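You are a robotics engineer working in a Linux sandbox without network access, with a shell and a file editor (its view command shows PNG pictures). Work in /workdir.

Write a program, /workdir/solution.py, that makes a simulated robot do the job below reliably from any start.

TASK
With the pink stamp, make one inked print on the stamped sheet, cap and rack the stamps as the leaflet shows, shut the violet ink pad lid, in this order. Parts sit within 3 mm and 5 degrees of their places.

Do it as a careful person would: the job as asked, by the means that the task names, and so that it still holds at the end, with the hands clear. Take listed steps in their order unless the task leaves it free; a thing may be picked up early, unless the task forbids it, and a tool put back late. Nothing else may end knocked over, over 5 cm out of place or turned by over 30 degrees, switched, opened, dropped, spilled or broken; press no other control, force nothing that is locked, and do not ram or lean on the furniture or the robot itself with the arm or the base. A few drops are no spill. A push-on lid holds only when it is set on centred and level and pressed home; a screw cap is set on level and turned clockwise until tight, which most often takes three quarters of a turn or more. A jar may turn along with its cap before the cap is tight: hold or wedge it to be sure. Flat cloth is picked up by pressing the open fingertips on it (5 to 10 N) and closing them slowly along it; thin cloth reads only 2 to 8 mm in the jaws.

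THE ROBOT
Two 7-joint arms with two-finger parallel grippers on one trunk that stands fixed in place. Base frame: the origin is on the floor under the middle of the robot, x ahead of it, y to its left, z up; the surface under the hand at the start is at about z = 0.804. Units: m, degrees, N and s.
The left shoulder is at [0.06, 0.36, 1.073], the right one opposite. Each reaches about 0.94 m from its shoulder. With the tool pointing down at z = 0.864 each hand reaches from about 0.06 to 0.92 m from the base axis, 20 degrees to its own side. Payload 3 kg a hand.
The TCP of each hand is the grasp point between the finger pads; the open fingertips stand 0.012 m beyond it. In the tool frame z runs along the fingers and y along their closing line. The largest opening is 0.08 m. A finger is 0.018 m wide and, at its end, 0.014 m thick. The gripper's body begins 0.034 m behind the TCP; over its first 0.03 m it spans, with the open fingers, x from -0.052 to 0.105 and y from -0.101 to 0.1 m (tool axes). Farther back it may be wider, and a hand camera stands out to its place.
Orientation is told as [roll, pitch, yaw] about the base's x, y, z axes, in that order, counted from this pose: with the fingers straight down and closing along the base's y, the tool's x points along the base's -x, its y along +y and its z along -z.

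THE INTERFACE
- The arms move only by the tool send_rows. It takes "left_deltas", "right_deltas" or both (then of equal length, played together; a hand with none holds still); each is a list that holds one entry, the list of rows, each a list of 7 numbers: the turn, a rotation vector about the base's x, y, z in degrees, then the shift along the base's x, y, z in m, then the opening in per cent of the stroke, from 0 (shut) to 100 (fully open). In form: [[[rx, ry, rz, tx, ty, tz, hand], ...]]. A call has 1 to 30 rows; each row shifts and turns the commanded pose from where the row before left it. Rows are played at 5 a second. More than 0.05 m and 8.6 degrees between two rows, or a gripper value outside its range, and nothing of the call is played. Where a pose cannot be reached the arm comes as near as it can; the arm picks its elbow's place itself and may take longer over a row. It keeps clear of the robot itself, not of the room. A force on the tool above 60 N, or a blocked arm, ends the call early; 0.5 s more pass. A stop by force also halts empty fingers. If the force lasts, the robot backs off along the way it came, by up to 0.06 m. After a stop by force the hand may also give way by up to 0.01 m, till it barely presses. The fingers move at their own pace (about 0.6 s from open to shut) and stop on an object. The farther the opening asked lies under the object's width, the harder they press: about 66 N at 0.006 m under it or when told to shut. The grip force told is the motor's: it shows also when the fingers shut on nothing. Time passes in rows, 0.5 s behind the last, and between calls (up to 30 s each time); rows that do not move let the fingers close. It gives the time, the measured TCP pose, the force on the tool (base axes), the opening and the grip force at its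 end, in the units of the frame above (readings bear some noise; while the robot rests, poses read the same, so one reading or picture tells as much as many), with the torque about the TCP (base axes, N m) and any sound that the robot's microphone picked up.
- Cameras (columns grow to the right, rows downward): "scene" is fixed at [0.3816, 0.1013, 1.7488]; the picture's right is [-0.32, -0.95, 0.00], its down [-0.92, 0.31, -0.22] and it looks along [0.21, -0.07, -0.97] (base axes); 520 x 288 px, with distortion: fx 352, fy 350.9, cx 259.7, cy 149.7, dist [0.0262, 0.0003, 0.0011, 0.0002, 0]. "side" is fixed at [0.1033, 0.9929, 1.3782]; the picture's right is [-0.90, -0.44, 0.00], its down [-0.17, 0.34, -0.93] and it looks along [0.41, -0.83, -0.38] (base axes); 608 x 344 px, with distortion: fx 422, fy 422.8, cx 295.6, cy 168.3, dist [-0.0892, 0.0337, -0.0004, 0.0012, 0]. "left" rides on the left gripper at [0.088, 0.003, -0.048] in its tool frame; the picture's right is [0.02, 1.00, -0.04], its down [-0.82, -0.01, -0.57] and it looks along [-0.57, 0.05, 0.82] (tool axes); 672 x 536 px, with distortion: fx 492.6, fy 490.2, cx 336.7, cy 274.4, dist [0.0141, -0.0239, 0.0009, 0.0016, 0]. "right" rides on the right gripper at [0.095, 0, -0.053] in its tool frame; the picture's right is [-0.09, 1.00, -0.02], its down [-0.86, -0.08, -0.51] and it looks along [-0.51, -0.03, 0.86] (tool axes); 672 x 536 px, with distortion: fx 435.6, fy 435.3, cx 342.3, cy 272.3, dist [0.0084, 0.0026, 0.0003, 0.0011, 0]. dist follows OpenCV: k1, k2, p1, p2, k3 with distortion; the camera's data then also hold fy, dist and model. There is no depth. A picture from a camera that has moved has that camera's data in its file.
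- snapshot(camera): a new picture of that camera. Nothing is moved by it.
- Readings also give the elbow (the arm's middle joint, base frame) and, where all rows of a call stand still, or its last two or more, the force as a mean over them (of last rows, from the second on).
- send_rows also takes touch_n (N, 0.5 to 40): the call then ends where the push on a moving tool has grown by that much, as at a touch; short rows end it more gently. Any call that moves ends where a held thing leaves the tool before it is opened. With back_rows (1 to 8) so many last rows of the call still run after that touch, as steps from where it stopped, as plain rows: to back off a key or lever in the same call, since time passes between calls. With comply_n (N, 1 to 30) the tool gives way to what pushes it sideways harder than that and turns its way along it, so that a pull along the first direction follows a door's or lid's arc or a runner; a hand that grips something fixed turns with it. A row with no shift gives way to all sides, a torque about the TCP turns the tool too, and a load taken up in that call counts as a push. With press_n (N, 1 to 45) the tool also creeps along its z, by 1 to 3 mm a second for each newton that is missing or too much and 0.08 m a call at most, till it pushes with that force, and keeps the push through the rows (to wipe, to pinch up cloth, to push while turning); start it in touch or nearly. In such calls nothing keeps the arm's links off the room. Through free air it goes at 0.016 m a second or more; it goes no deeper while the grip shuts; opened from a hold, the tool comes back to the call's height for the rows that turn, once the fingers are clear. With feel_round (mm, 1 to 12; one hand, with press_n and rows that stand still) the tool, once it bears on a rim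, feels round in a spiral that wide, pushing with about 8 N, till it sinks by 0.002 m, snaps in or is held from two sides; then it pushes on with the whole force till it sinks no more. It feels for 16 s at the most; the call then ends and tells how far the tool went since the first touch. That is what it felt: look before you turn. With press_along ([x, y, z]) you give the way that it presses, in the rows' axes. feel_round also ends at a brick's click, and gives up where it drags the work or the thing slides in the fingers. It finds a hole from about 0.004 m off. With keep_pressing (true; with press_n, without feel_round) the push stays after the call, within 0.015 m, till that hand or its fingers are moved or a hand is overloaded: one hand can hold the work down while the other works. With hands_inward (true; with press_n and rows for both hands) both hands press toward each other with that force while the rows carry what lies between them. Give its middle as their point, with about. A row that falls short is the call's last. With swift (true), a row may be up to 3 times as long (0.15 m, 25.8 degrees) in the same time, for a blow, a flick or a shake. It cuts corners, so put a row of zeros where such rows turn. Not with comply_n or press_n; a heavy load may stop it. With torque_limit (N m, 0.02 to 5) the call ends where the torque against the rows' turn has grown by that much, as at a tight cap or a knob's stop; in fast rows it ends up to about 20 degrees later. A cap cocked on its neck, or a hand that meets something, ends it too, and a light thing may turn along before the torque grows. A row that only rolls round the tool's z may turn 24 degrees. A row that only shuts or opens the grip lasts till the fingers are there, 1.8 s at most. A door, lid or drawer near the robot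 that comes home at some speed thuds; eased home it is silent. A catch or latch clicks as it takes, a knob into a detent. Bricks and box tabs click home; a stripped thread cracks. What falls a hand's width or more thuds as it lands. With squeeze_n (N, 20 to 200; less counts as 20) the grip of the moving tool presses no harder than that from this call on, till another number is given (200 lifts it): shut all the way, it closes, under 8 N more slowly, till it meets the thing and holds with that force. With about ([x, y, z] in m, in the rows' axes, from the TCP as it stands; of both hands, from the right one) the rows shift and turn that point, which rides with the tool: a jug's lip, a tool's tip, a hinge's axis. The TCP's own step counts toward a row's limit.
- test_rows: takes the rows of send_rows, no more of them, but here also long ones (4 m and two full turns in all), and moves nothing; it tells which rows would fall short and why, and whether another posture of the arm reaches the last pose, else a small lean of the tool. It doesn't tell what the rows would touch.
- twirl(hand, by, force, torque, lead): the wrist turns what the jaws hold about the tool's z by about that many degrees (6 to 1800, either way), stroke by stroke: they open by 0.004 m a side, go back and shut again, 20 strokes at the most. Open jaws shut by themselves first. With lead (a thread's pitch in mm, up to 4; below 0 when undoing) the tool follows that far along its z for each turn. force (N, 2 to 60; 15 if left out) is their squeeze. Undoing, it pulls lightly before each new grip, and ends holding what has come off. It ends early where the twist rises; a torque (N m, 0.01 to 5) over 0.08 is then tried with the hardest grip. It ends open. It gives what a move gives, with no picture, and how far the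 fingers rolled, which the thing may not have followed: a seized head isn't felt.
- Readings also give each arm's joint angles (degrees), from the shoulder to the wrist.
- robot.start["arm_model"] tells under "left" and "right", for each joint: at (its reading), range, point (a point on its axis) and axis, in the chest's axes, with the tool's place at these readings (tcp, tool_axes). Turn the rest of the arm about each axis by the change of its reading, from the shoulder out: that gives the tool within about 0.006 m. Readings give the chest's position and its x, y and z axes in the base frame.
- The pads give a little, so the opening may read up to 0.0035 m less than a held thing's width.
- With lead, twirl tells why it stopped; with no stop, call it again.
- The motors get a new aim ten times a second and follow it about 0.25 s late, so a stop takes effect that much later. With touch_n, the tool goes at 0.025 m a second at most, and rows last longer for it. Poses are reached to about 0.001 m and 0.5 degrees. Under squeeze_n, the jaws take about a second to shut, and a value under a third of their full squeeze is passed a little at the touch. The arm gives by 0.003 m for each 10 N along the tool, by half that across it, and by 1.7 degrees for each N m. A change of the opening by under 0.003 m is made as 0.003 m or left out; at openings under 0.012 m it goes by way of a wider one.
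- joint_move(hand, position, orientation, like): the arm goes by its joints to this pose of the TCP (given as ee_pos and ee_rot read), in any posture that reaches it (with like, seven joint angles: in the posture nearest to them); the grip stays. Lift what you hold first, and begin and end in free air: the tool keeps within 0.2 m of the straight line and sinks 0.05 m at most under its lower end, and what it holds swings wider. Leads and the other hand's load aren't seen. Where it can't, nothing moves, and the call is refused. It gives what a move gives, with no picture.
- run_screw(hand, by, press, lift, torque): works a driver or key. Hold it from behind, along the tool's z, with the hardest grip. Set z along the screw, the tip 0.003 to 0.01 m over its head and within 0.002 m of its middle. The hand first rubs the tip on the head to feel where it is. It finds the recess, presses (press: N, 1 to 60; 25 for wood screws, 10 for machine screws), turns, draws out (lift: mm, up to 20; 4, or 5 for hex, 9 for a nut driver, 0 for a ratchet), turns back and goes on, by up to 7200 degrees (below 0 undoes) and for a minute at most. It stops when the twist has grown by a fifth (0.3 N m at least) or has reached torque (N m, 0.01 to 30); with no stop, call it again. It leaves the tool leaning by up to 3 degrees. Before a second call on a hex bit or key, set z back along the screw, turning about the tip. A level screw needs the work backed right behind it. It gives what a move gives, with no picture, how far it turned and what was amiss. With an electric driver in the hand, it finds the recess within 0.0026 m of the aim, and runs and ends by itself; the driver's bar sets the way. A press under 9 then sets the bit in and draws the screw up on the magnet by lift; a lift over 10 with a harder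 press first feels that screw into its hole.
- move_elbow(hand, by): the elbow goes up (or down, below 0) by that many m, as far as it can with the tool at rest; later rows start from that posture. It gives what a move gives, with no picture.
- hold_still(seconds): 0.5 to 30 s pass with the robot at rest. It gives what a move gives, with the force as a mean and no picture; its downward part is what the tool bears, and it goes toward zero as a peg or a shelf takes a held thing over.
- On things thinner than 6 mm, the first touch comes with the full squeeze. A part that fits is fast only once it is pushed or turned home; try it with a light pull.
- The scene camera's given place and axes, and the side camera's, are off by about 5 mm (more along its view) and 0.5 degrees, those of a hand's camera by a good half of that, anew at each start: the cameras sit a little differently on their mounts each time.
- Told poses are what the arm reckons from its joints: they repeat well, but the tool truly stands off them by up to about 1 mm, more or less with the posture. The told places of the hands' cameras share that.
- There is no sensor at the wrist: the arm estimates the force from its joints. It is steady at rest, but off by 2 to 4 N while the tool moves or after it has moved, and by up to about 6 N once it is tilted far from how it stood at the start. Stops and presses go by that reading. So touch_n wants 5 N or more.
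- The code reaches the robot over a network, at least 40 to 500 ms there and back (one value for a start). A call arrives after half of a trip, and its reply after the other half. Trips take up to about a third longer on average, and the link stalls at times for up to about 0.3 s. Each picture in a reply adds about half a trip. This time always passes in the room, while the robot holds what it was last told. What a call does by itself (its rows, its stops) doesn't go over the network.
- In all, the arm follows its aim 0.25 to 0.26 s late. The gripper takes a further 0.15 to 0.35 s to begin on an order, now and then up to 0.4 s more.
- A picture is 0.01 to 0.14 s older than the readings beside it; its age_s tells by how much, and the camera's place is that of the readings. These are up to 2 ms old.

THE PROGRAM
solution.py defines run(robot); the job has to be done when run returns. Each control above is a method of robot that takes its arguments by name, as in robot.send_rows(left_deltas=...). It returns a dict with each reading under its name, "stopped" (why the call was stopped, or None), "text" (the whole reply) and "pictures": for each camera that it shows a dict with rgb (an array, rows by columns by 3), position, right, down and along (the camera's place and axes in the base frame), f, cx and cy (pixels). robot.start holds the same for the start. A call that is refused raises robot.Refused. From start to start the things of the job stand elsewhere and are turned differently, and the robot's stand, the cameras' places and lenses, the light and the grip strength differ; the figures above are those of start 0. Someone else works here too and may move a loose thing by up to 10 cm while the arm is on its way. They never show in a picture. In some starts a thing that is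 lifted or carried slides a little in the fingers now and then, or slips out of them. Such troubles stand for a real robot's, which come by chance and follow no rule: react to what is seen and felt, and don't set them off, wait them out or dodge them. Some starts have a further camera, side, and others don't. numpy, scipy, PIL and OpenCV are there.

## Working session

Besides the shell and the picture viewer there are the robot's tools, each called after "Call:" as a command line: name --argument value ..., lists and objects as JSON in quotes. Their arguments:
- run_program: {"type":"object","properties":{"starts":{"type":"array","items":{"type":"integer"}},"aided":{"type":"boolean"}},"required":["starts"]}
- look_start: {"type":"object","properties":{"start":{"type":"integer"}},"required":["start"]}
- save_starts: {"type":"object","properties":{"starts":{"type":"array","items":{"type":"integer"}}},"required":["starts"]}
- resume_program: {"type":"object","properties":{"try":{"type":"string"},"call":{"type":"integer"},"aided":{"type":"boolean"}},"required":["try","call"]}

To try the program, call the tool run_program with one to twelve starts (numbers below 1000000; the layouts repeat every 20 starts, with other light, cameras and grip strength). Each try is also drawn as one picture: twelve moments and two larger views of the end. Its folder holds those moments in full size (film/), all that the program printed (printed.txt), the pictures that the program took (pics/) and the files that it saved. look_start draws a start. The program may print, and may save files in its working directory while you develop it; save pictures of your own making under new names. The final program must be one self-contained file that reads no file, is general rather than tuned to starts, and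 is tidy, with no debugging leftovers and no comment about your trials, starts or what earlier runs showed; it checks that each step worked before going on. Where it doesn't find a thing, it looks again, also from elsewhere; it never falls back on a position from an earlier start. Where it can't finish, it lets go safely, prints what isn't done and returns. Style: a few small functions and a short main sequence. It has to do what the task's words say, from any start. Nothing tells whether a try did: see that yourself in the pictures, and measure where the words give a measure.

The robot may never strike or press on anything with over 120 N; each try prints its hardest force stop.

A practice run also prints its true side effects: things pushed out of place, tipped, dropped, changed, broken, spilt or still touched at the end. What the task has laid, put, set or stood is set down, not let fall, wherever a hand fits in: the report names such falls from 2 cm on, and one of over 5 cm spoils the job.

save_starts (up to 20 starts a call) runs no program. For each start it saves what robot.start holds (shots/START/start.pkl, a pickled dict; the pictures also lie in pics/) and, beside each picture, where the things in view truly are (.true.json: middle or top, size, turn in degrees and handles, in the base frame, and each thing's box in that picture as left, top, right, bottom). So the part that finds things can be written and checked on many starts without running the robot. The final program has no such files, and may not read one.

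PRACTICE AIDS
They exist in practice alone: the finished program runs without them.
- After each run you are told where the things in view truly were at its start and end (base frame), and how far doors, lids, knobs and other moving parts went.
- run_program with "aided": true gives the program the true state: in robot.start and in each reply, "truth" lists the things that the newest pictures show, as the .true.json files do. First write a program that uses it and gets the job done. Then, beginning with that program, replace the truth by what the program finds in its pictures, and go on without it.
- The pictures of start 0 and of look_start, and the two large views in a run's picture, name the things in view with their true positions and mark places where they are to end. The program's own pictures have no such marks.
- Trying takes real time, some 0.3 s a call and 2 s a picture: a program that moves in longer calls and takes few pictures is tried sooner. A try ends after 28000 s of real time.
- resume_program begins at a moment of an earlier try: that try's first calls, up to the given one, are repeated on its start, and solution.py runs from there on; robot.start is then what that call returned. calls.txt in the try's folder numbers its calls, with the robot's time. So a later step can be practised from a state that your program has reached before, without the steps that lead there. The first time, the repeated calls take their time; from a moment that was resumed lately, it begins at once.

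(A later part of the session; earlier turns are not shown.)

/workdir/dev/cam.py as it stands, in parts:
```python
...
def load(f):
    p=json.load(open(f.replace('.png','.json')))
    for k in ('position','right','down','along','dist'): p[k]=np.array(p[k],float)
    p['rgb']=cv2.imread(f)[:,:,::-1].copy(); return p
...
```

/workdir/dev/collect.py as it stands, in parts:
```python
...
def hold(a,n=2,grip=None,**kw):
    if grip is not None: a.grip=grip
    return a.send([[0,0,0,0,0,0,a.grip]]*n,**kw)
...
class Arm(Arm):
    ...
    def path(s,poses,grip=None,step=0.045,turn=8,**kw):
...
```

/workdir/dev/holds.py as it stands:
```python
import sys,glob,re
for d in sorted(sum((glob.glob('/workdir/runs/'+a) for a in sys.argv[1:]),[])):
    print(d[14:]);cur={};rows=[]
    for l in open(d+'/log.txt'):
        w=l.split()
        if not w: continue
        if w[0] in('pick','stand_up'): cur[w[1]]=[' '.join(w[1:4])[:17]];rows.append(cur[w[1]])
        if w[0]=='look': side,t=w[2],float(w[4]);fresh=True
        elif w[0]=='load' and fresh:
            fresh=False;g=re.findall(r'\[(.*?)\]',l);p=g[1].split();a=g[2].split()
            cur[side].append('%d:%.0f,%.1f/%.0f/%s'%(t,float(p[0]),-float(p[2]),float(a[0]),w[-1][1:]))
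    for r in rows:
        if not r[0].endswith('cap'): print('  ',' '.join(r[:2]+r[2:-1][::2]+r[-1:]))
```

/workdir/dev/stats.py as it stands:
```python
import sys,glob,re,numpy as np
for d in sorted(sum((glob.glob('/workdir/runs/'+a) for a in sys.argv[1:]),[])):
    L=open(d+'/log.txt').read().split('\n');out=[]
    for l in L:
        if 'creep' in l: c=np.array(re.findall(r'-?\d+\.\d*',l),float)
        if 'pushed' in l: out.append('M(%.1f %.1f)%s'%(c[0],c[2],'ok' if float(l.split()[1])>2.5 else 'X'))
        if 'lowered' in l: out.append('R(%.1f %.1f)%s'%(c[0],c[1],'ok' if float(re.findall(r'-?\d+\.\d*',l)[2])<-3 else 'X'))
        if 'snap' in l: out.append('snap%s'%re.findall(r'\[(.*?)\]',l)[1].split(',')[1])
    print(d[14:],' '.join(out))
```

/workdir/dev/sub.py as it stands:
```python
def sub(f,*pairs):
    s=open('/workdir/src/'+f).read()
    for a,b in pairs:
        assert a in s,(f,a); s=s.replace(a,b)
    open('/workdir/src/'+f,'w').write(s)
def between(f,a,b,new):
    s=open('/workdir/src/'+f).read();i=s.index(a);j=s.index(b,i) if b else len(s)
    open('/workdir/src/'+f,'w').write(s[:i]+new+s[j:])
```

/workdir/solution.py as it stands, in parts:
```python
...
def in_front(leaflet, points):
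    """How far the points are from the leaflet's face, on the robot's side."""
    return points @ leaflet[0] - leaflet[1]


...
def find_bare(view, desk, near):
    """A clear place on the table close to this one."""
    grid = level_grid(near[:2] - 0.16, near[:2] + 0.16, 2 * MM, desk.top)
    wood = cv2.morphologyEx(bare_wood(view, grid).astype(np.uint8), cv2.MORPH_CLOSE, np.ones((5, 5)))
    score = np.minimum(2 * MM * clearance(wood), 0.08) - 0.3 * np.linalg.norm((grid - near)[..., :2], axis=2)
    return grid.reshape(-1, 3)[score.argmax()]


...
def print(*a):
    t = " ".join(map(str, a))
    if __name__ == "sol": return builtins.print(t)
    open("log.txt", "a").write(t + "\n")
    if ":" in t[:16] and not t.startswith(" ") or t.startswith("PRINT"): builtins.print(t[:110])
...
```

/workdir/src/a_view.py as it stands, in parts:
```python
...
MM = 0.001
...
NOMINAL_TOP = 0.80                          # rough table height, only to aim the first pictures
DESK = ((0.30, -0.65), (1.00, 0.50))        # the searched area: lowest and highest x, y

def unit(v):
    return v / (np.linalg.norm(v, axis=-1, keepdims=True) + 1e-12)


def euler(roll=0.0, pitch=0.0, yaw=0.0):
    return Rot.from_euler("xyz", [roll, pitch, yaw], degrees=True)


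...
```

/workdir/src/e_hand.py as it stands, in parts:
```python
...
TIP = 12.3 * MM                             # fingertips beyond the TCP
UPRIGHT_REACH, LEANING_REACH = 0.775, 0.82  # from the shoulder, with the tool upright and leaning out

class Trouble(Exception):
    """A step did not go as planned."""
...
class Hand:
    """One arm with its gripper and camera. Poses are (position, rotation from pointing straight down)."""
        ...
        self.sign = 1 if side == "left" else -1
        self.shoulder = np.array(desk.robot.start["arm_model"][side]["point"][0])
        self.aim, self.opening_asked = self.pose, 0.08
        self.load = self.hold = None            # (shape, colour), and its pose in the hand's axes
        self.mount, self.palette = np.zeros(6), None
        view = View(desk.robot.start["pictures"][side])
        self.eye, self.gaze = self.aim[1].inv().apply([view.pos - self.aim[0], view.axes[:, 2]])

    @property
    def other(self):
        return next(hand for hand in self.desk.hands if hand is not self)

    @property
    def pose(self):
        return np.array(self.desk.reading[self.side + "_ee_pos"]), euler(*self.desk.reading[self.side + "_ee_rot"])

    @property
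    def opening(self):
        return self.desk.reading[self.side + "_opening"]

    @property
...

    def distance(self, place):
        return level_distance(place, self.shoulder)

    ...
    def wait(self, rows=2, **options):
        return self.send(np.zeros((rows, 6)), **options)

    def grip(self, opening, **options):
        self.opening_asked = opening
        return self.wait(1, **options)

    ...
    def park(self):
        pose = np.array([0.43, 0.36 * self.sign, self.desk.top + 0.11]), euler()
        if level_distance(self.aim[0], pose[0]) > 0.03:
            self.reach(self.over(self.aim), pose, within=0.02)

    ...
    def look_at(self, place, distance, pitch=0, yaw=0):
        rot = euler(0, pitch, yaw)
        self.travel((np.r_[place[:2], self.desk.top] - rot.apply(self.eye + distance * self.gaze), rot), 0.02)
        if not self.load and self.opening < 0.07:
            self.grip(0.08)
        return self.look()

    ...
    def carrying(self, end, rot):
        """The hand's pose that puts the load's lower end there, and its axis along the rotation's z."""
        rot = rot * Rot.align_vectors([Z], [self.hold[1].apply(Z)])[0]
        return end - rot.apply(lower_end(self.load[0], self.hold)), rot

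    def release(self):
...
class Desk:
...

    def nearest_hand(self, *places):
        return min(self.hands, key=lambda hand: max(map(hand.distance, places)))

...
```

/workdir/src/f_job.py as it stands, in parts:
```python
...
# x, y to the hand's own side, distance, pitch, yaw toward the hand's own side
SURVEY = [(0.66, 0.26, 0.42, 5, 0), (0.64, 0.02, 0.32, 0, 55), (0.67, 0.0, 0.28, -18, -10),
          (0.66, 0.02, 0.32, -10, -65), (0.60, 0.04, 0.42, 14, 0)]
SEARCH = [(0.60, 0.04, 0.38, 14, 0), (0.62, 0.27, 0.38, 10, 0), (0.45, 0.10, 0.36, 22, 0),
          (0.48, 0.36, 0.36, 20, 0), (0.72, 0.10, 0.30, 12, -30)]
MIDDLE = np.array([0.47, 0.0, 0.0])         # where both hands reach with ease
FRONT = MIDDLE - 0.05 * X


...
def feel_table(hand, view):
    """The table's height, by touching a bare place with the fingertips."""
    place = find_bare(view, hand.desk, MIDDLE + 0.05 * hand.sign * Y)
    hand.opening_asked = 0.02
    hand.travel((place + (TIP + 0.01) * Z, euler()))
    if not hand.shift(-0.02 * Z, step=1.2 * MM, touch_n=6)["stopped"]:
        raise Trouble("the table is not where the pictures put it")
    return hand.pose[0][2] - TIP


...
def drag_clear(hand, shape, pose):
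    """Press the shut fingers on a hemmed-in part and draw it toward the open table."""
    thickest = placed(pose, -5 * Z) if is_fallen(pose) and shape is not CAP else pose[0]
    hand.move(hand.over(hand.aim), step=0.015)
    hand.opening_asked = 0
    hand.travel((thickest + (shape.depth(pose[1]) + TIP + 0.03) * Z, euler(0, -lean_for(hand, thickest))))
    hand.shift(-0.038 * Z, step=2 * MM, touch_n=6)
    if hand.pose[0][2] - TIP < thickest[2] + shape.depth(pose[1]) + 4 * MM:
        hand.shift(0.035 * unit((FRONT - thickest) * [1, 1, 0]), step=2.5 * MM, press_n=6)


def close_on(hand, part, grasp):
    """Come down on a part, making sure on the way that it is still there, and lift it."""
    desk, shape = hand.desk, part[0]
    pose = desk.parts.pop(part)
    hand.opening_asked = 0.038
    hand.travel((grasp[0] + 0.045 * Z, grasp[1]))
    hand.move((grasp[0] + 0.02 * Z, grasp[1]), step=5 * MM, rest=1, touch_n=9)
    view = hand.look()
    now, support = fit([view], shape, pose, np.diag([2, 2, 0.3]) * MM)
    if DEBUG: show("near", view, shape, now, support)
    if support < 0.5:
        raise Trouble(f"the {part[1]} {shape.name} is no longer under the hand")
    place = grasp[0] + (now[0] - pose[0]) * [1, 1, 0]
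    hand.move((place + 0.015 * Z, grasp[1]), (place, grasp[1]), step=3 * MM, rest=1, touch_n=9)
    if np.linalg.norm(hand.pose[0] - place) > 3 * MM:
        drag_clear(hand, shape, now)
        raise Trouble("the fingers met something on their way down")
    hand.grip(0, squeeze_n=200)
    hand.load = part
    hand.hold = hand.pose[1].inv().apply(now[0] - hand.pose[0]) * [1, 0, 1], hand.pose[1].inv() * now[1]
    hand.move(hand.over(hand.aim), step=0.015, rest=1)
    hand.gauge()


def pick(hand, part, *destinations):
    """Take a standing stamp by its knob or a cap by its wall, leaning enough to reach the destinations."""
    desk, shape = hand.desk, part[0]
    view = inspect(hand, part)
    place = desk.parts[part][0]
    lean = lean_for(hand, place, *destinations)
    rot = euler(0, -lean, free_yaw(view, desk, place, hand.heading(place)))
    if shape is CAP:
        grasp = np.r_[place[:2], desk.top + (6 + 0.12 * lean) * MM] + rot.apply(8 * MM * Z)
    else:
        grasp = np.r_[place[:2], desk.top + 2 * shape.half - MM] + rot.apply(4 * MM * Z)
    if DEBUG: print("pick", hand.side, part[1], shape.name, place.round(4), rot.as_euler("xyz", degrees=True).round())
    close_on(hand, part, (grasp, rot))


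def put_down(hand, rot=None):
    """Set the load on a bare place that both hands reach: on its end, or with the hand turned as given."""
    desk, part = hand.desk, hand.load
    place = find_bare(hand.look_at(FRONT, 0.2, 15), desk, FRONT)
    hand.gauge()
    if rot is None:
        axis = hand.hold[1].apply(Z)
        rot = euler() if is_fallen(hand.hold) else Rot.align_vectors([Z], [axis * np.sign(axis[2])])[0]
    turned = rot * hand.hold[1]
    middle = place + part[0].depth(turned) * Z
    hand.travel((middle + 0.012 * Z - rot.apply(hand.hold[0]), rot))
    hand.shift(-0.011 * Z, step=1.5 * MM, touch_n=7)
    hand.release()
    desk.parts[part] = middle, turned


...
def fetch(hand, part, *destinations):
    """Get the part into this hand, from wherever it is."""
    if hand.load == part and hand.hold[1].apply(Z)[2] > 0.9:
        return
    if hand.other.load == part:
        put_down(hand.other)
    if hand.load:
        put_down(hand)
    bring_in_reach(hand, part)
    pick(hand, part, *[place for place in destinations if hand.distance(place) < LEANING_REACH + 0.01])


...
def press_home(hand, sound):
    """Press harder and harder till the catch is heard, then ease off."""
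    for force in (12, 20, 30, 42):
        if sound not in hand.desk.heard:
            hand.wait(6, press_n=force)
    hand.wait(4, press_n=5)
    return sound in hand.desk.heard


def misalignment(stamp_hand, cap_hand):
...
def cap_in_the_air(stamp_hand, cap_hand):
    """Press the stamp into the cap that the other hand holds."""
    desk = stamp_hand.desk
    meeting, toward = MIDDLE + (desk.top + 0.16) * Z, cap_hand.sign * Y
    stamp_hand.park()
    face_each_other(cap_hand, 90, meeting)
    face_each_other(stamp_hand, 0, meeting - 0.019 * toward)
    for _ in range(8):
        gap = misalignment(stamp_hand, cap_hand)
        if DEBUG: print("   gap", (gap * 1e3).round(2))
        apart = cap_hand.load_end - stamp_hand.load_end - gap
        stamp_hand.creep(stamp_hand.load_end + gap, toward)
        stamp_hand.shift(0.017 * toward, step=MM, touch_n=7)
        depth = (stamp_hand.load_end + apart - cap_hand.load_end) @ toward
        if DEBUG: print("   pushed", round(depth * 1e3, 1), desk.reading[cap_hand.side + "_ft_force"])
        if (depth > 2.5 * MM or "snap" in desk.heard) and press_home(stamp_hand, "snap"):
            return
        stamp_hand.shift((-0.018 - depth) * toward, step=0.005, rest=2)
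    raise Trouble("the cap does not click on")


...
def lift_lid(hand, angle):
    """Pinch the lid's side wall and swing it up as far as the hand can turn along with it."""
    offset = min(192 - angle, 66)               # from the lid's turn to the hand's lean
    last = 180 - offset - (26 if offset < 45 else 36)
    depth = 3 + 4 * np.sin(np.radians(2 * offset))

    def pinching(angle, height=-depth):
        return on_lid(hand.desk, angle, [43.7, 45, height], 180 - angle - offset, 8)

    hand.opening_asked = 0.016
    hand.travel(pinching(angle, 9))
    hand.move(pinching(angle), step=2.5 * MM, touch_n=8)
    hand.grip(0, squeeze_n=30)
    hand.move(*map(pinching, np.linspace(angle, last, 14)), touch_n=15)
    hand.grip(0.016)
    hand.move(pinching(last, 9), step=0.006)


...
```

View /workdir/v/a.png

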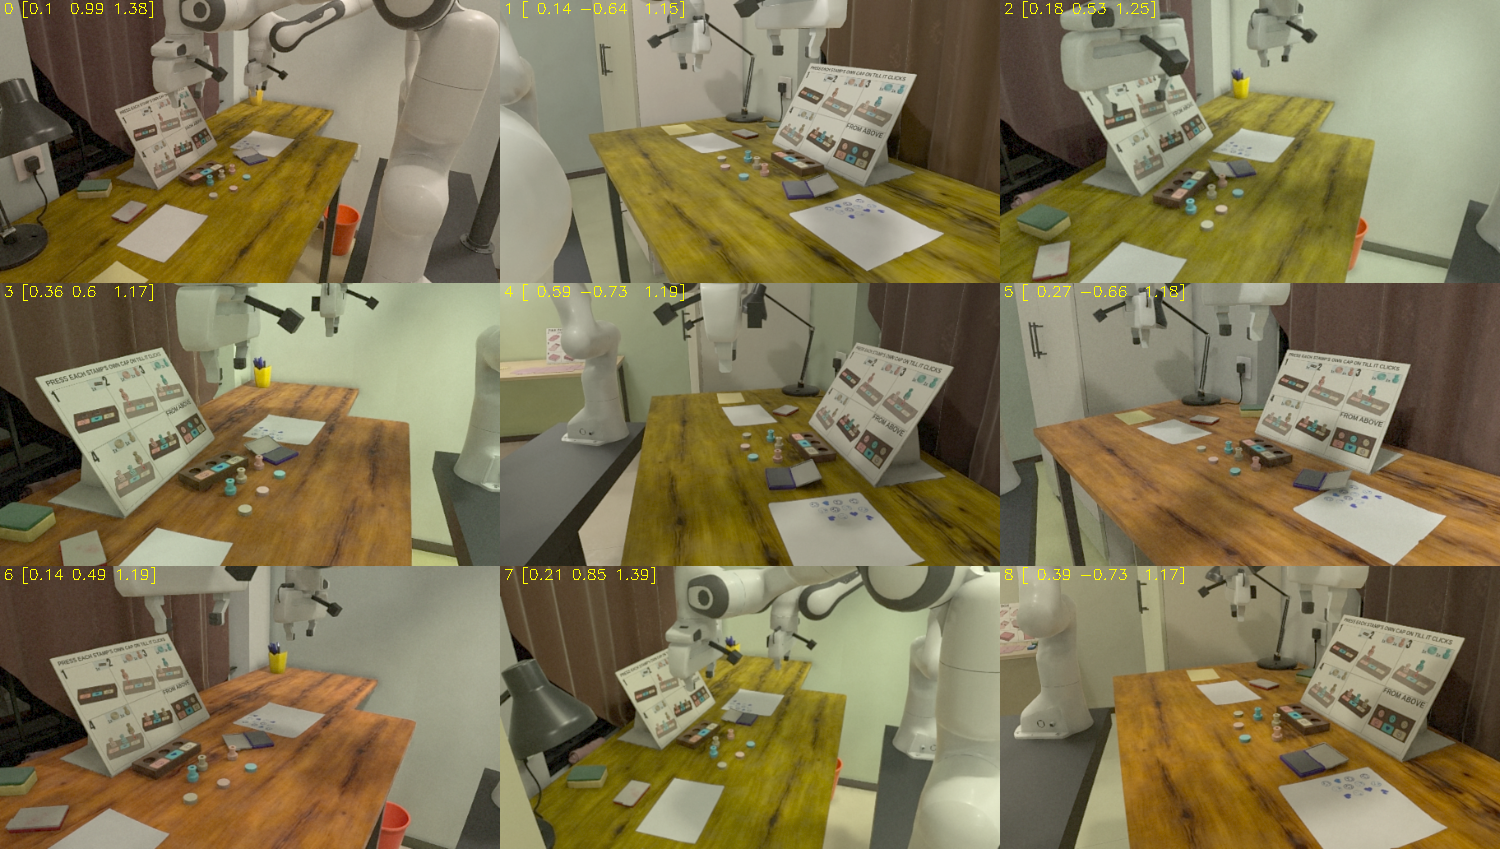

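```bash
cd /workdir && grep -l feel_round runs/*/solution.py; grep -n -B6 -A10 feel_round dev/src_v1/*.py | cut -c1-170 | head -60; grep -h -i "felt round\|spiral\|since the first touch\|feel" runs/01[01]*/log.txt runs/00*/printed.txt 2>/dev/null | cut -c1-260 | head; grep -n "gap\|pushed\|stopped in" runs/019_start107/log.txt | sed -n 3,22p | cut -c1-100
```

```text
runs/008_start13/solution.py
runs/008_start14/solution.py
runs/009_start1/solution.py
runs/009_start10/solution.py
runs/009_start12/solution.py
runs/009_start18/solution.py
runs/009_start19/solution.py
runs/009_start2/solution.py
runs/009_start3/solution.py
runs/009_start4/solution.py
runs/009_start5/solution.py
runs/009_start6/solution.py
24:   gape 0.17
26:   gape 0.09
28:   gape 0.09
60:   gape 0.01
72:   gap [ 2.   21.32  0.22]
80:      t 171.6 right [0.4676, -0.0305, 0.9572] 0.0162 [5.1, 2.2, 1.2] ['stopped in row 10 (right h
81:   pushed -0.8 [1.7, 3.3, -3.4]
88:   gap [-0.32 17.82 -0.33]
96:      t 184.1 right [0.4681, -0.0278, 0.9571] 0.0162 [4.5, 0.4, -0.1] ['stopped in row 8 (right h
97:   pushed -0.4 [1.9, 2.6, -2.6]
104:   gap [1.000e-02 1.847e+01 3.900e-01]
110:      t 194.8 right [0.4684, -0.025, 0.9564] 0.0162 [4.5, 2.9, 1.0] ['stopped in row 9 (right ha
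111:   pushed 0.3 [1.2, 3.2, -2.3]
118:   gap [ 0.96 18.44 -0.74]
128:      t 209.8 right [0.4698, -0.0226, 0.9556] 0.0162 [4.8, 1.1, 0.7] ['stopped in row 10 (right 
129:   pushed -0.1 [0.8, 3.0, -2.3]
136:   gap [ 0.36 18.09 -0.74]
146:      t 226.0 right [0.4704, -0.0142, 0.9556] 0.0162 [3.7, 2.8, 0.6] ['stopped in row 16 (right 
147:   pushed 5.8 [1.3, 2.5, -2.0]
165:      t 265.5 right [0.7693, 0.0083, 0.8498] 0.0162 [-0.1, 0.5, 0.8] ['stopped in row 16 (right 
```

```bash
cd /workdir && grep -n -B8 -A6 feel_round runs/009_start1/solution.py | cut -c1-200; grep -h -i "felt\|sank\|snap" runs/009*/log.txt runs/009*/printed.txt 2>/dev/null | cut -c1-420 | head -14
```

```text
157-        park(S);pick(C,n+' cap',0.0135)
158-        M=np.array([0.46,0,z0+0.18]);sg=1 if C is L else -1
159-        qS=E(90*sg,0,0);qC=E(0,90,0)*E(-90*sg,0,0)
160-        C.path([(M+[0,0.1*sg,0],E()),(M+[0,0.1*sg,0],E(-90*sg,0,0)),(M+[0,0.012*sg,0],qC)])
161-        S.path([(M-[0,0.2*sg,0],E(45*sg)),(M-[0,0.12*sg,0],qS),(M-[0,0.058*sg,0],qS)])
162-        snap(S,'mate '+col);snap(C,'mate '+col);rel(S);rel(C)
163-        d=np.subtract(T[n+' cap']['centre'],T[n]['centre']);d[1]-=0.025*sg
164-        S.move(S.cp+d);r=S.move(S.cp+[0,0.022*sg,0],step=0.002,touch_n=8)
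165:        if 'snap' not in r['text']: r=hold(S,5,press_n=18,feel_round=3)
166-        P('gap',abs(r['left_ee_pos'][1]-r['right_ee_pos'][1]),r['left_ft_force'],r['right_ft_force'])
167-        del held[C.side];hold(C,1,60);C.move(C.cp+[0,0.03*sg,0]);snap(C,'capped '+col);held[C.side+'x']=None;del held[C.side+'x']
168-        C.path([(M+[0,0.15*sg,0.03],E(-90*sg,0,0))]);park(C)
169-        S.path([(M-[0,0.1*sg,0],E())])
170-        if far(S,hole())>0.795 and far(C,hole())<far(S,hole()):
171-            p=np.array([0.47,0,z0]);go(S,p+Z*0.045,q);S.move(p+Z*0.025,step=0.002,touch_n=6);del held[S.side];hold(S,1,55);S.move(p+Z*0.085);snap(S,'set '+col);park(S)
  msg right 123.2 [ 0.4617 -0.0167  0.9838] 0.0159 ['the right tool went since the first touch: [0.0009, 0.013, -0.002]', 'stopped in row 5 (right hand): it sank and bears again, or is held from two']
  msg left 124.4 [0.4609 0.023  0.985 ] 0.0476 ['heard: snap']
  msg left 214.6 [0.4626 0.0149 0.983 ] 0.0159 ['the left tool went since the first touch: [0.0013, -0.0065, -0.0007]', 'heard: snap', 'stopped in row 5 (left hand): it sank and bears again, or is held from two ']
  msg right 286.3 [ 0.4641 -0.0163  0.9854] 0.0157 ['the right tool went since the first touch: [0.0014, 0.006, -0.0006]', 'heard: snap', 'stopped in row 5 (right hand): it sank and bears again, or is held from two']
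  msg right 120.0 [ 0.465  -0.0179  0.9748] 0.0158 ['the right tool went since the first touch: [0.0032, 0.011, -0.0015]', 'stopped in row 5 (right hand): it sank and bears again, or is held from two']
  msg right 307.8 [ 0.463  -0.0124  0.9772] 0.0158 ['the right tool went since the first touch: [0.0021, 0.0063, -0.0005]', 'heard: snap', 'stopped in row 5 (right hand): it sank and bears again, or is held from two']
  msg right 122.8 [ 0.4606 -0.0222  0.9803] 0.0164 ['heard: snap']
  msg right 144.9 [ 0.4617 -0.0184  0.9717] 0.0156 ['the right tool went since the first touch: [0.0023, 0.0111, -0.0019]', 'stopped in row 5 (right hand): it sank and bears again, or is held from two']
  msg left 258.5 [0.4614 0.0214 0.9737] 0.0156 ['the left tool went since the first touch: [0.0005, -0.0084, -0.0006]', 'stopped in row 5 (left hand): it sank and bears again, or is held from two ']
  msg right 346.0 [ 0.4623 -0.0175  0.9705] 0.0156 ['the right tool went since the first touch: [0.001, 0.0054, -0.0007]', 'stopped in row 5 (right hand): it sank and bears again, or is held from two']
  msg right 119.8 [ 0.4588 -0.0214  0.97  ] 0.0155 ['heard: snap']
  msg right 159.5 [ 0.4634 -0.0165  0.9784] 0.0163 ['the right tool went since the first touch: [0.0033, 0.0116, -0.0004]', 'stopped in row 5 (right hand): it sank and bears again, or is held from two']
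  msg left 290.7 [0.4612 0.0168 0.9774] 0.0158 ['the left tool went since the first touch: [-0.0006, -0.0121, -0.0024]', 'heard: snap', 'stopped in row 5 (left hand): it sank and bears again, or is held from two ']
  msg right 135.8 [ 0.4614 -0.0239  0.981 ] 0.0149 ['heard: snap']
```

```bash
cd /workdir && cat > /tmp/e.py <<'EOF'
import sys; sys.path[:0]=['dev']
from sub import *
sub('a_view.py',('DESK = ((0.30, -0.65), (1.00, 0.50))','DESK = ((0.22, -0.70), (1.00, 0.65))'))
sub('e_hand.py',
('UPRIGHT_REACH, LEANING_REACH =','GENTLE, FIRM = 30, 200                      # limits of the squeeze for carrying and for pressing home\nUPRIGHT_REACH, LEANING_REACH ='),
('pose = np.array([0.43, 0.36 * self.sign, self.desk.top + 0.11]), euler()','pose = self.desk.inboard(0.35 * self.sign) + 0.10 * Z, euler()'),
('''along the rotation's z."""
''','''along the rotation's z."""
        if not self.holds_straight:
            raise Trouble(f"the load has turned in the {self.side} hand")
'''),
('''    def distance(self, place):''','''    @property
    def holds_straight(self):
        return self.hold[1].apply(Z)[2] > 0.9

    def distance(self, place):'''),
('''    def nearest_hand(self''','''    def inboard(self, y):
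        """The place on the table at this y that is well away from both the leaflet and the front edge."""
        place = np.array([0.43, y, self.top])
        if self.leaflet:
            place[0] = np.clip(place[0] - in_front(self.leaflet, place) / self.leaflet[0][0] - 0.28, 0.40, 0.60)
        return place

    def nearest_hand(self'''))
sub('f_job.py',
('SURVEY = [(0.66, 0.26,','SURVEY = [(0.66, 0.23,'),
('''(0.62, 0.27, 0.38, 10, 0), (0.45, 0.10, 0.36, 22, 0),
          (0.48, 0.36, 0.36, 20, 0), (0.72''','''(0.62, 0.23, 0.38, 10, 10), (0.40, 0.10, 0.36, 22, 0),
          (0.44, 0.42, 0.36, 12, 30), (0.72'''),
('''MIDDLE = np.array([0.47, 0.0, 0.0])         # where both hands reach with ease
FRONT = MIDDLE - 0.05 * X
''',''),
('MIDDLE + 0.05 * hand.sign * Y)','0.47 * X + 0.05 * hand.sign * Y)'),
('unit((FRONT - thickest)','unit((hand.desk.inboard(0) - 0.05 * X - thickest)'),
('place = find_bare(hand.look_at(FRONT, 0.2, 15), desk, FRONT)','near = desk.inboard(0) - 0.04 * X\n    place = find_bare(hand.look_at(near, 0.17, 10), desk, near)'),
('hand.grip(0, squeeze_n=200)','hand.grip(0, squeeze_n=GENTLE)'),
('hand.grip(0, squeeze_n=30)','hand.grip(0, squeeze_n=GENTLE)'),
('hand.load == part and hand.hold[1].apply(Z)[2] > 0.9','hand.load == part and hand.holds_straight'),
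('MIDDLE + (desk.top + 0.16) * Z,','desk.inboard(-0.03) + 0.16 * Z,'),
('''then ease off."""
''','''then ease off."""
    holders = [holder for holder in hand.desk.hands if holder.load]
    for holder in holders:
        holder.wait(squeeze_n=FIRM)
'''),
('''    hand.wait(4, press_n=5)
''','''    hand.wait(4, press_n=5)
    for holder in holders:
        holder.wait(squeeze_n=GENTLE)
'''),
('desk.top + 2 * shape.half - MM] + rot.apply(4 * MM * Z)','desk.top + 2 * shape.half - MM] + rot.apply(MM * Z)'),
)
EOF
python /tmp/e.py; grep -n "MIDDLE\|FRONT" src/*.py; cat > dev/chaos.py <<'EOF'


_send = Hand.send
_chaos = np.random.default_rng()
_state = {"n": 0}
def _chaotic(self, steps, **options):
    if self.load and not options and not self.desk.tries and np.linalg.norm(np.array(steps)[:, 3:], axis=1).sum() > 0.04 and _chaos.random() < CHAOS:
        k = int(_chaos.integers(1, len(steps) + 1))
        _send(self, steps[:k])
        print("DROP:", self.side, self.load[1], self.load[0].name, (self.pose[0] - self.desk.top * Z).round(3))
        for o in (self.opening / 0.0008 + 12, 0):
            self.desk.robot.send_rows(**{self.side + "_deltas": [[[0, 0, 0, 0, 0, 0, o]] * 2]})
        return _send(self, np.zeros((1, 6)))
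    return _send(self, steps, **options)
Hand.send = _chaotic
EOF
python dev/build.py solution.py
```

```text
(no output)
```

Call:
run_program --starts '[111,112,113,114]'

```text
start 111: the program ran to its end; ended at 668 s after 391 calls; force stops 0; side effects: none; picture: runs/021_start111/film.png
truly, at the start (base frame, m): pink stamp middle [0.642, -0.035, 0.824], turned -63.0 degrees; stamped sheet middle [0.616, -0.339, 0.808], its own corners [[0.537, -0.218, 0.81], [0.497, -0.427, 0.808], [0.699, -0.463, 0.811], [0.733, -0.251, 0.808]], 100% lying open; wooden stamp stand middle [0.736, -0.037, 0.82], turned -103.0 degrees; teal stamp middle [0.676, 0.066, 0.824], turned 67.0 degrees; cream stamp middle [0.67, 0.014, 0.824], turned 81.0 degrees; pink stamp cap middle [0.58, 0.063, 0.813], turned -83.0 degrees; teal stamp cap middle [0.579, -0.019, 0.813], turned -103.0 degrees; cream stamp cap middle [0.638, 0.131, 0.813], turned -104.0 degrees; violet ink pad lid middle [0.654, -0.176, 0.814], turned to 178.0 degrees (shut 0.0, open 178.0); violet ink pad middle [0.601, -0.148, 0.813], turned -119.0 degrees; blank white sheet middle [0.696, 0.33, 0.808], its own corners [[0.632, 0.441, 0.811], [0.612, 0.232, 0.811], [0.76, 0.218, 0.808], [0.779, 0.427, 0.808]], 100% lying open; red ink pad lid middle [0.848, 0.313, 0.82], turned to -0.0 degrees (shut 0.0, open 178.0); red ink pad middle [0.848, 0.312, 0.813], turned -113.0 degrees
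truly, at the end (base frame, m): pink stamp middle [0.76, 0.007, 0.842], turned -61.0 degrees; stamped sheet middle [0.616, -0.339, 0.808], its own corners [[0.537, -0.219, 0.81], [0.497, -0.427, 0.808], [0.699, -0.463, 0.811], [0.733, -0.251, 0.808]], 100% lying open; wooden stamp stand middle [0.737, -0.037, 0.82], turned -103.0 degrees; teal stamp middle [0.748, -0.04, 0.842], turned 116.0 degrees; cream stamp middle [0.737, -0.086, 0.842], turned 120.0 degrees; pink stamp cap middle [0.76, 0.007, 0.828], turned -1.0 degrees; teal stamp cap middle [0.748, -0.04, 0.828], turned 5.0 degrees; cream stamp cap middle [0.737, -0.086, 0.828], turned 29.0 degrees; violet ink pad lid middle [0.61, -0.155, 0.82], turned to -0.0 degrees (shut 0.0, open 178.0); blank white sheet middle [0.696, 0.33, 0.808], its own corners [[0.632, 0.441, 0.811], [0.612, 0.232, 0.811], [0.76, 0.218, 0.808], [0.779, 0.427, 0.808]], 100% lying open; violet ink pad middle [0.61, -0.156, 0.813], turned -120.0 degrees; yellow slip middle [0.704, 0.561, 0.808], its own corners [[0.669, 0.644, 0.811], [0.637, 0.5, 0.808], [0.74, 0.478, 0.811], [0.771, 0.622, 0.808]], 100% lying open; red ink pad lid middle [0.848, 0.313, 0.82], turned to -0.0 degrees (shut 0.0, open 178.0); red ink pad middle [0.848, 0.312, 0.813], turned -113.0 degrees; desk lamp middle [0.921, 0.549, 1.036], turned -98.0 degrees; desk lamp switch middle [0.985, 0.493, 0.83], slid to -0.0 (shut 0.0, open 0.002)
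truly, parts that move: violet ink pad lid turns from 0 (shut) to 178 (open) degrees: 178 at the start, -0 to 178 on the way, -0 at the end; red ink pad lid turns from 0 (shut) to 178 (open) degrees: -0 at the start, -0 to -0 on the way, -0 at the end; desk lamp switch slides from 0 (shut) to 2 (open) mm: -0 at the start, -0 to -0 on the way, -0 at the end
PRINT 0.0
make_print: the stamp left no print
PRINT 0.0
PRINT 0.142
lid: 177.9 [ 0.6257 -0.1614  0.816 ]
lid: 146.7 [ 0.6263 -0.163   0.816 ]
lid: 110.8 [ 0.6247 -0.1635  0.8162]
lid: 87.7 [ 0.6233 -0.1646  0.8159]
lid: 57.2 [ 0.6334 -0.1691  0.8164]
lid: -7.8 [ 0.637  -0.1722  0.8165]

start 112: the program ran to its end; ended at 832 s after 418 calls; force stops 0; side effects: none; picture: runs/021_start112/film.png
truly, at the start (base frame, m): pink stamp middle [0.637, -0.038, 0.816], turned -60.0 degrees; stamped sheet middle [0.647, -0.331, 0.8], its own corners [[0.554, -0.22, 0.802], [0.539, -0.432, 0.8], [0.743, -0.444, 0.803], [0.753, -0.229, 0.8]], 100% lying open; wooden stamp stand middle [0.724, 0.007, 0.812], turned -100.0 degrees; teal stamp middle [0.647, 0.074, 0.816], turned 79.0 degrees; cream stamp middle [0.658, 0.017, 0.816], turned 90.0 degrees; pink stamp cap middle [0.569, 0.056, 0.805], turned -80.0 degrees; teal stamp cap middle [0.57, -0.029, 0.805], turned -91.0 degrees; cream stamp cap middle [0.608, 0.127, 0.805], turned -95.0 degrees; violet ink pad lid middle [0.704, -0.209, 0.816], turned to 159.7 degrees (shut 0.0, open 178.0); violet ink pad middle [0.679, -0.155, 0.805], turned -156.0 degrees; blank white sheet middle [0.649, 0.343, 0.8], its own corners [[0.572, 0.446, 0.803], [0.577, 0.236, 0.803], [0.725, 0.24, 0.8], [0.72, 0.45, 0.8]], 100% lying open
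truly, at the end (base frame, m): pink stamp middle [0.745, 0.052, 0.834], turned -59.0 degrees; stamped sheet middle [0.647, -0.331, 0.8], its own corners [[0.554, -0.22, 0.802], [0.539, -0.432, 0.8], [0.743, -0.444, 0.803], [0.753, -0.229, 0.8]], 100% lying open; wooden stamp stand middle [0.724, 0.007, 0.812], turned -100.0 degrees; teal stamp middle [0.736, 0.004, 0.834], turned 80.0 degrees; cream stamp middle [0.728, -0.042, 0.834], turned 85.0 degrees; pink stamp cap middle [0.745, 0.052, 0.82], turned -6.0 degrees; teal stamp cap middle [0.736, 0.004, 0.82], turned -165.0 degrees; cream stamp cap middle [0.728, -0.042, 0.82], turned 8.0 degrees; violet ink pad lid middle [0.677, -0.155, 0.812], turned to -0.0 degrees (shut 0.0, open 178.0); blank white sheet middle [0.649, 0.343, 0.8], its own corners [[0.572, 0.446, 0.803], [0.577, 0.236, 0.803], [0.725, 0.24, 0.8], [0.72, 0.45, 0.8]], 100% lying open; yellow slip middle [0.63, 0.574, 0.8], its own corners [[0.585, 0.652, 0.803], [0.571, 0.505, 0.8], [0.675, 0.495, 0.803], [0.69, 0.642, 0.8]], 100% lying open; red ink pad lid middle [0.788, 0.343, 0.812], turned to -0.0 degrees (shut 0.0, open 178.0); violet ink pad middle [0.676, -0.155, 0.805], turned -156.0 degrees; red ink pad middle [0.788, 0.342, 0.805], turned -115.0 degrees; desk lamp middle [0.847, 0.587, 1.028], turned -92.0 degrees; sponge middle [0.963, 0.344, 0.816]
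truly, parts that move: violet ink pad lid turns from 0 (shut) to 178 (open) degrees: 159.7 at the start, -0 to 172.1 on the way, -0 at the end; red ink pad lid turns from 0 (shut) to 178 (open) degrees: -0 at the start, -0 to -0 on the way, -0 at the end; desk lamp switch slides from 0 (shut) to 2 (open) mm: -0 at the start, -0 to -0 on the way, -0 at the end
PRINT 0.154
cap_stamp: the right arm was stopped: stopped in row 25 (right hand): the held thing left the tool; the comman
cap_stamp: the right hand lost what it held
cap_stamp: the teal cap lies differently now
cap_stamp: the right hand lost what it held
cap_stamp: the cream stamp lies differently now
lid: 166.8 [ 0.6877 -0.1783  0.8086]
lid: 144.5 [ 0.6874 -0.1775  0.8092]
lid: 106.2 [ 0.6865 -0.1769  0.8092]
lid: 83.5 [ 0.6867 -0.177   0.8083]
lid: 7.3 [ 0.6881 -0.1842  0.8095]
lid: -1.3 [ 0.6884 -0.1846  0.8097]

start 113: the program ran to its end; ended at 686 s after 361 calls; force stops 0; side effects: none; picture: runs/021_start113/film.png
truly, at the start (base frame, m): pink stamp middle [0.624, -0.156, 0.824], turned -77.0 degrees; stamped sheet middle [0.579, -0.451, 0.809], its own corners [[0.506, -0.326, 0.811], [0.455, -0.532, 0.809], [0.654, -0.579, 0.812], [0.701, -0.369, 0.809]], 100% lying open; wooden stamp stand middle [0.722, -0.142, 0.82], turned -106.0 degrees; teal stamp middle [0.644, -0.042, 0.824], turned 75.0 degrees; cream stamp middle [0.652, -0.108, 0.824], turned 90.0 degrees; pink stamp cap middle [0.587, -0.046, 0.814], turned -97.0 degrees; teal stamp cap middle [0.561, -0.141, 0.814], turned -95.0 degrees; cream stamp cap middle [0.601, 0.001, 0.814], turned -95.0 degrees; violet ink pad lid middle [0.608, -0.273, 0.82], turned to 169.6 degrees (shut 0.0, open 178.0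); blank white sheet middle [0.696, 0.212, 0.809], its own corners [[0.639, 0.327, 0.811], [0.608, 0.12, 0.812], [0.754, 0.098, 0.809], [0.785, 0.305, 0.809]], 100% lying open; violet ink pad middle [0.559, -0.239, 0.814], turned -126.0 degrees; red ink pad lid middle [0.833, 0.189, 0.82], turned to -0.0 degrees (shut 0.0, open 178.0); red ink pad middle [0.832, 0.189, 0.814], turned -152.0 degrees
truly, at the end (base frame, m): pink stamp middle [0.748, -0.1, 0.843], turned -75.0 degrees; stamped sheet middle [0.579, -0.451, 0.809], its own corners [[0.506, -0.326, 0.811], [0.455, -0.532, 0.809], [0.654, -0.579, 0.812], [0.701, -0.369, 0.809]], 100% lying open; wooden stamp stand middle [0.722, -0.142, 0.82], turned -106.0 degrees; teal stamp middle [0.734, -0.146, 0.843], turned 70.0 degrees; cream stamp middle [0.72, -0.192, 0.843], turned 131.0 degrees; pink stamp cap middle [0.748, -0.1, 0.829], turned -32.0 degrees; teal stamp cap middle [0.734, -0.146, 0.829], turned -9.0 degrees; cream stamp cap middle [0.72, -0.192, 0.829], turned -4.0 degrees; violet ink pad lid middle [0.566, -0.244, 0.82], turned to -0.0 degrees (shut 0.0, open 178.0); violet ink pad middle [0.565, -0.245, 0.814], turned -126.0 degrees; yellow slip middle [0.718, 0.443, 0.809], its own corners [[0.687, 0.528, 0.811], [0.648, 0.386, 0.809], [0.749, 0.358, 0.812], [0.789, 0.5, 0.809]], 100% lying open; blank white sheet middle [0.696, 0.212, 0.809], its own corners [[0.639, 0.327, 0.811], [0.608, 0.12, 0.812], [0.754, 0.098, 0.809], [0.785, 0.305, 0.809]], 100% lying open; red ink pad lid middle [0.833, 0.189, 0.82], turned to -0.0 degrees (shut 0.0, open 178.0); red ink pad middle [0.832, 0.189, 0.814], turned -152.0 degrees; desk lamp middle [0.933, 0.419, 1.036], turned -102.0 degrees; stamp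 stand leaflet middle [0.871, -0.283, 0.939], turned -107.0 degrees
truly, parts that move: violet ink pad lid turns from 0 (shut) to 178 (open) degrees: 169.6 at the start, -0 to 173.4 on the way, -0 at the end; red ink pad lid turns from 0 (shut) to 178 (open) degrees: -0 at the start, -0 to -0 on the way, -0 at the end
PRINT 0.152
lid: 170.1 [ 0.5842 -0.2573  0.8177]
lid: 140.0 [ 0.5849 -0.2575  0.8176]
lid: 102.2 [ 0.5843 -0.2588  0.8175]
lid: 87.5 [ 0.5843 -0.26    0.8174]
lid: 17.8 [ 0.5917 -0.2653  0.8181]
lid: -4.8 [ 0.5909 -0.2639  0.8189]

start 114: the program ran to its end; ended at 1252 s after 686 calls; force stops 0; side effects: none; picture: runs/021_start114/film.png
truly, at the start (base frame, m): pink stamp middle [0.574, -0.033, 0.821], turned -64.0 degrees; stamped sheet middle [0.615, -0.32, 0.805], its own corners [[0.512, -0.22, 0.807], [0.518, -0.432, 0.805], [0.723, -0.423, 0.809], [0.711, -0.209, 0.805]], 100% lying open; wooden stamp stand middle [0.659, 0.01, 0.817], turned -78.0 degrees; teal stamp middle [0.582, 0.107, 0.821], turned 84.0 degrees; cream stamp middle [0.582, 0.015, 0.821], turned 97.0 degrees; pink stamp cap middle [0.514, 0.066, 0.81], turned -84.0 degrees; teal stamp cap middle [0.515, -0.003, 0.81], turned -86.0 degrees; cream stamp cap middle [0.518, 0.117, 0.81], turned -88.0 degrees; violet ink pad lid middle [0.634, -0.137, 0.816], turned to 169.6 degrees (shut 0.0, open 178.0); blank white sheet middle [0.55, 0.35, 0.805], its own corners [[0.464, 0.445, 0.808], [0.489, 0.237, 0.809], [0.636, 0.255, 0.805], [0.61, 0.463, 0.805]], 100% lying open; violet ink pad middle [0.575, -0.148, 0.81], turned -80.0 degrees; red ink pad lid middle [0.68, 0.357, 0.817], turned to -0.0 degrees (shut 0.0, open 178.0); red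 ink pad middle [0.68, 0.356, 0.81], turned -89.0 degrees; stamp stand leaflet middle [0.839, -0.077, 0.931], turned -82.0 degrees
truly, at the end (base frame, m): pink stamp middle [0.662, 0.06, 0.839], turned -79.0 degrees; stamped sheet middle [0.615, -0.32, 0.805], its own corners [[0.512, -0.22, 0.808], [0.518, -0.432, 0.805], [0.723, -0.423, 0.809], [0.711, -0.209, 0.805]], 100% lying open; wooden stamp stand middle [0.659, 0.01, 0.817], turned -78.0 degrees; teal stamp middle [0.672, 0.013, 0.839], turned 84.0 degrees; cream stamp middle [0.68, -0.034, 0.839], turned 109.0 degrees; pink stamp cap middle [0.662, 0.06, 0.825], turned -7.0 degrees; teal stamp cap middle [0.672, 0.013, 0.825], turned -179.0 degrees; cream stamp cap middle [0.68, -0.034, 0.825], turned -2.0 degrees; violet ink pad lid middle [0.575, -0.151, 0.817], turned to -0.0 degrees (shut 0.0, open 178.0); blank white sheet middle [0.55, 0.35, 0.805], its own corners [[0.464, 0.445, 0.808], [0.489, 0.237, 0.809], [0.636, 0.255, 0.805], [0.61, 0.463, 0.805]], 100% lying open; violet ink pad middle [0.575, -0.152, 0.81], turned -80.0 degrees; yellow slip middle [0.509, 0.578, 0.805], its own corners [[0.456, 0.651, 0.808], [0.456, 0.503, 0.805], [0.561, 0.504, 0.809], [0.561, 0.652, 0.805]], 100% lying open; red ink pad lid middle [0.68, 0.357, 0.817], turned to -0.0 degrees (shut 0.0, open 178.0); red ink pad middle [0.68, 0.356, 0.81], turned -89.0 degrees; stamp stand leaflet middle [0.839, -0.077, 0.931], turned -82.0 degrees
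truly, parts that move: violet ink pad lid turns from 0 (shut) to 178 (open) degrees: 169.6 at the start, -0 to 175.9 on the way, -0 at the end; red ink pad lid turns from 0 (shut) to 178 (open) degrees: -0 at the start, -0 to -0 on the way, -0 at the end
survey: the table is not where the pictures put it
survey: the table is not where the pictures put it
survey: the table is not where the pictures put it
survey: the table is not where the pictures put it
survey: the table is not where the pictures put it
survey: the table is not where the pictures put it
survey: the table is not where the pictures put it
survey: the table is not where the pictures put it
PRINT 0.152
lid: 169.8 [ 0.6043 -0.1439  0.8126]
lid: 139.5 [ 0.603  -0.1453  0.8132]
lid: 102.2 [ 0.604  -0.1461  0.8127]
lid: 86.6 [ 0.6024 -0.1479  0.8136]
lid: 48.4 [ 0.6177 -0.146   0.8135]
lid: -8.5 [ 0.6054 -0.145   0.8131]
```

```bash
cd /workdir && python dev/stats.py '021*'; python dev/holds.py '021*'
```

```text
021_start111 snap 1.1 M(-0.1 0.2)ok R(-0.1 0.2)ok M(-0.1 -0.0)X M(-0.3 -0.6)X M(-0.5 -0.3)ok snap -10.2 R(0.0 0.5)ok snap 0.2 M(0.1 0.1)ok R(-0.1 0.2)ok
021_start112 snap -3.0 M(0.0 -0.2)ok R(-0.7 0.1)ok M(0.2 0.1)ok snap 17.8 R(0.2 0.6)ok snap -2.9 M(-0.2 -0.2)ok R(-0.2 0.1)ok
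021_start113 M(0.1 0.1)ok snap -11.4 R(0.4 -0.6)ok M(0.4 0.3)X M(-0.1 -0.1)ok snap -19.2 R(-0.3 -0.1)ok M(-0.1 0.5)ok snap -18.6 R(0.0 0.0)ok
021_start114 M(-0.2 -0.6)X M(0.1 -0.0)X snap -2.5 M(-0.1 0.3)ok R(0.1 -0.0)ok M(-0.2 -0.2)X M(-0.7 -0.2)X M(0.5 -0.3)X M(0.0 0.2)X M(0.1 0.3)ok snap 16.8 R(0.2 -0.0)ok M(0.3 -0.8)X M(-0.1 0.0)ok snap -10.2 R(-0.8 -0.4)ok
021_start111
   right pink stamp 102:1,16.0/4/16.2 105:2,16.4/4/15.8 122:2,17.6/7/15.8 149:-0,16.6/3/16.2 164:-0,16.5/4/16.2 211:0,19.7/8/15.8 249:-2,18.8/6/15.8 251:-2,19.0/6/15.8
   right teal stamp 286:1,16.1/1/15.8 319:3,18.0/3/15.8 344:4,18.5/2/15.8 395:5,20.1/-6/15.8 397:4,18.1/-7/15.8
   right cream stamp 434:0,16.1/0/16.2 467:2,17.2/2/16.2 506:2,17.8/3/16.2 508:0,16.8/0/16.2
021_start112
   right pink stamp 110:-1,16.4/7/15.9 112:-0,16.9/10/15.9 132:1,17.9/10/15.9 188:0,18.3/12/15.9 237:-2,18.4/9/15.9 239:-2,18.6/9/15.9
   left teal stamp 291:1,15.7/0/16.5 449:2,16.3/0/16.5 500:1,17.3/0/15.9 502:1,17.4/0/15.9
   right cream stamp 560:-0,15.7/0/15.9 594:1,17.0/0/15.9 640:2,18.7/2/15.9 642:1,17.7/-0/15.9
021_start113
   right pink stamp 112:1,15.9/0/15.9 115:1,15.8/-0/15.9 132:1,16.6/0/15.9 185:1,16.4/0/15.9 231:1,17.9/0/15.9 234:1,17.3/0/15.9
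   right teal stamp 274:1,15.6/0/16.5 311:2,16.0/0/16.2 380:3,17.9/2/16.2 385:2,16.9/0/16.2
   right cream stamp 426:0,15.9/0/15.9 465:1,16.6/0/15.9 520:1,17.4/-0/15.9 522:0,17.2/-0/15.9
021_start114
   right pink stamp 644:0,16.8/0/16.2 646:1,17.1/-0/16.2 663:1,16.7/-0/15.9 671:1,17.3/0/15.9 731:1,18.0/-0/15.9 777:1,18.9/-0/15.9 780:1,18.5/-0/15.9
   left teal stamp 825:-0,17.8/0/16.2 857:2,18.7/0/16.2 880:1,18.8/0/16.2 902:2,18.6/1/16.2 948:0,18.9/-1/16.2 949:-0,18.7/-1/16.2
   right cream stamp 989:1,16.6/-0/16.2 1019:1,17.2/0/16.2 1077:2,18.8/-0/15.9 1081:1,18.4/-0/15.9
```

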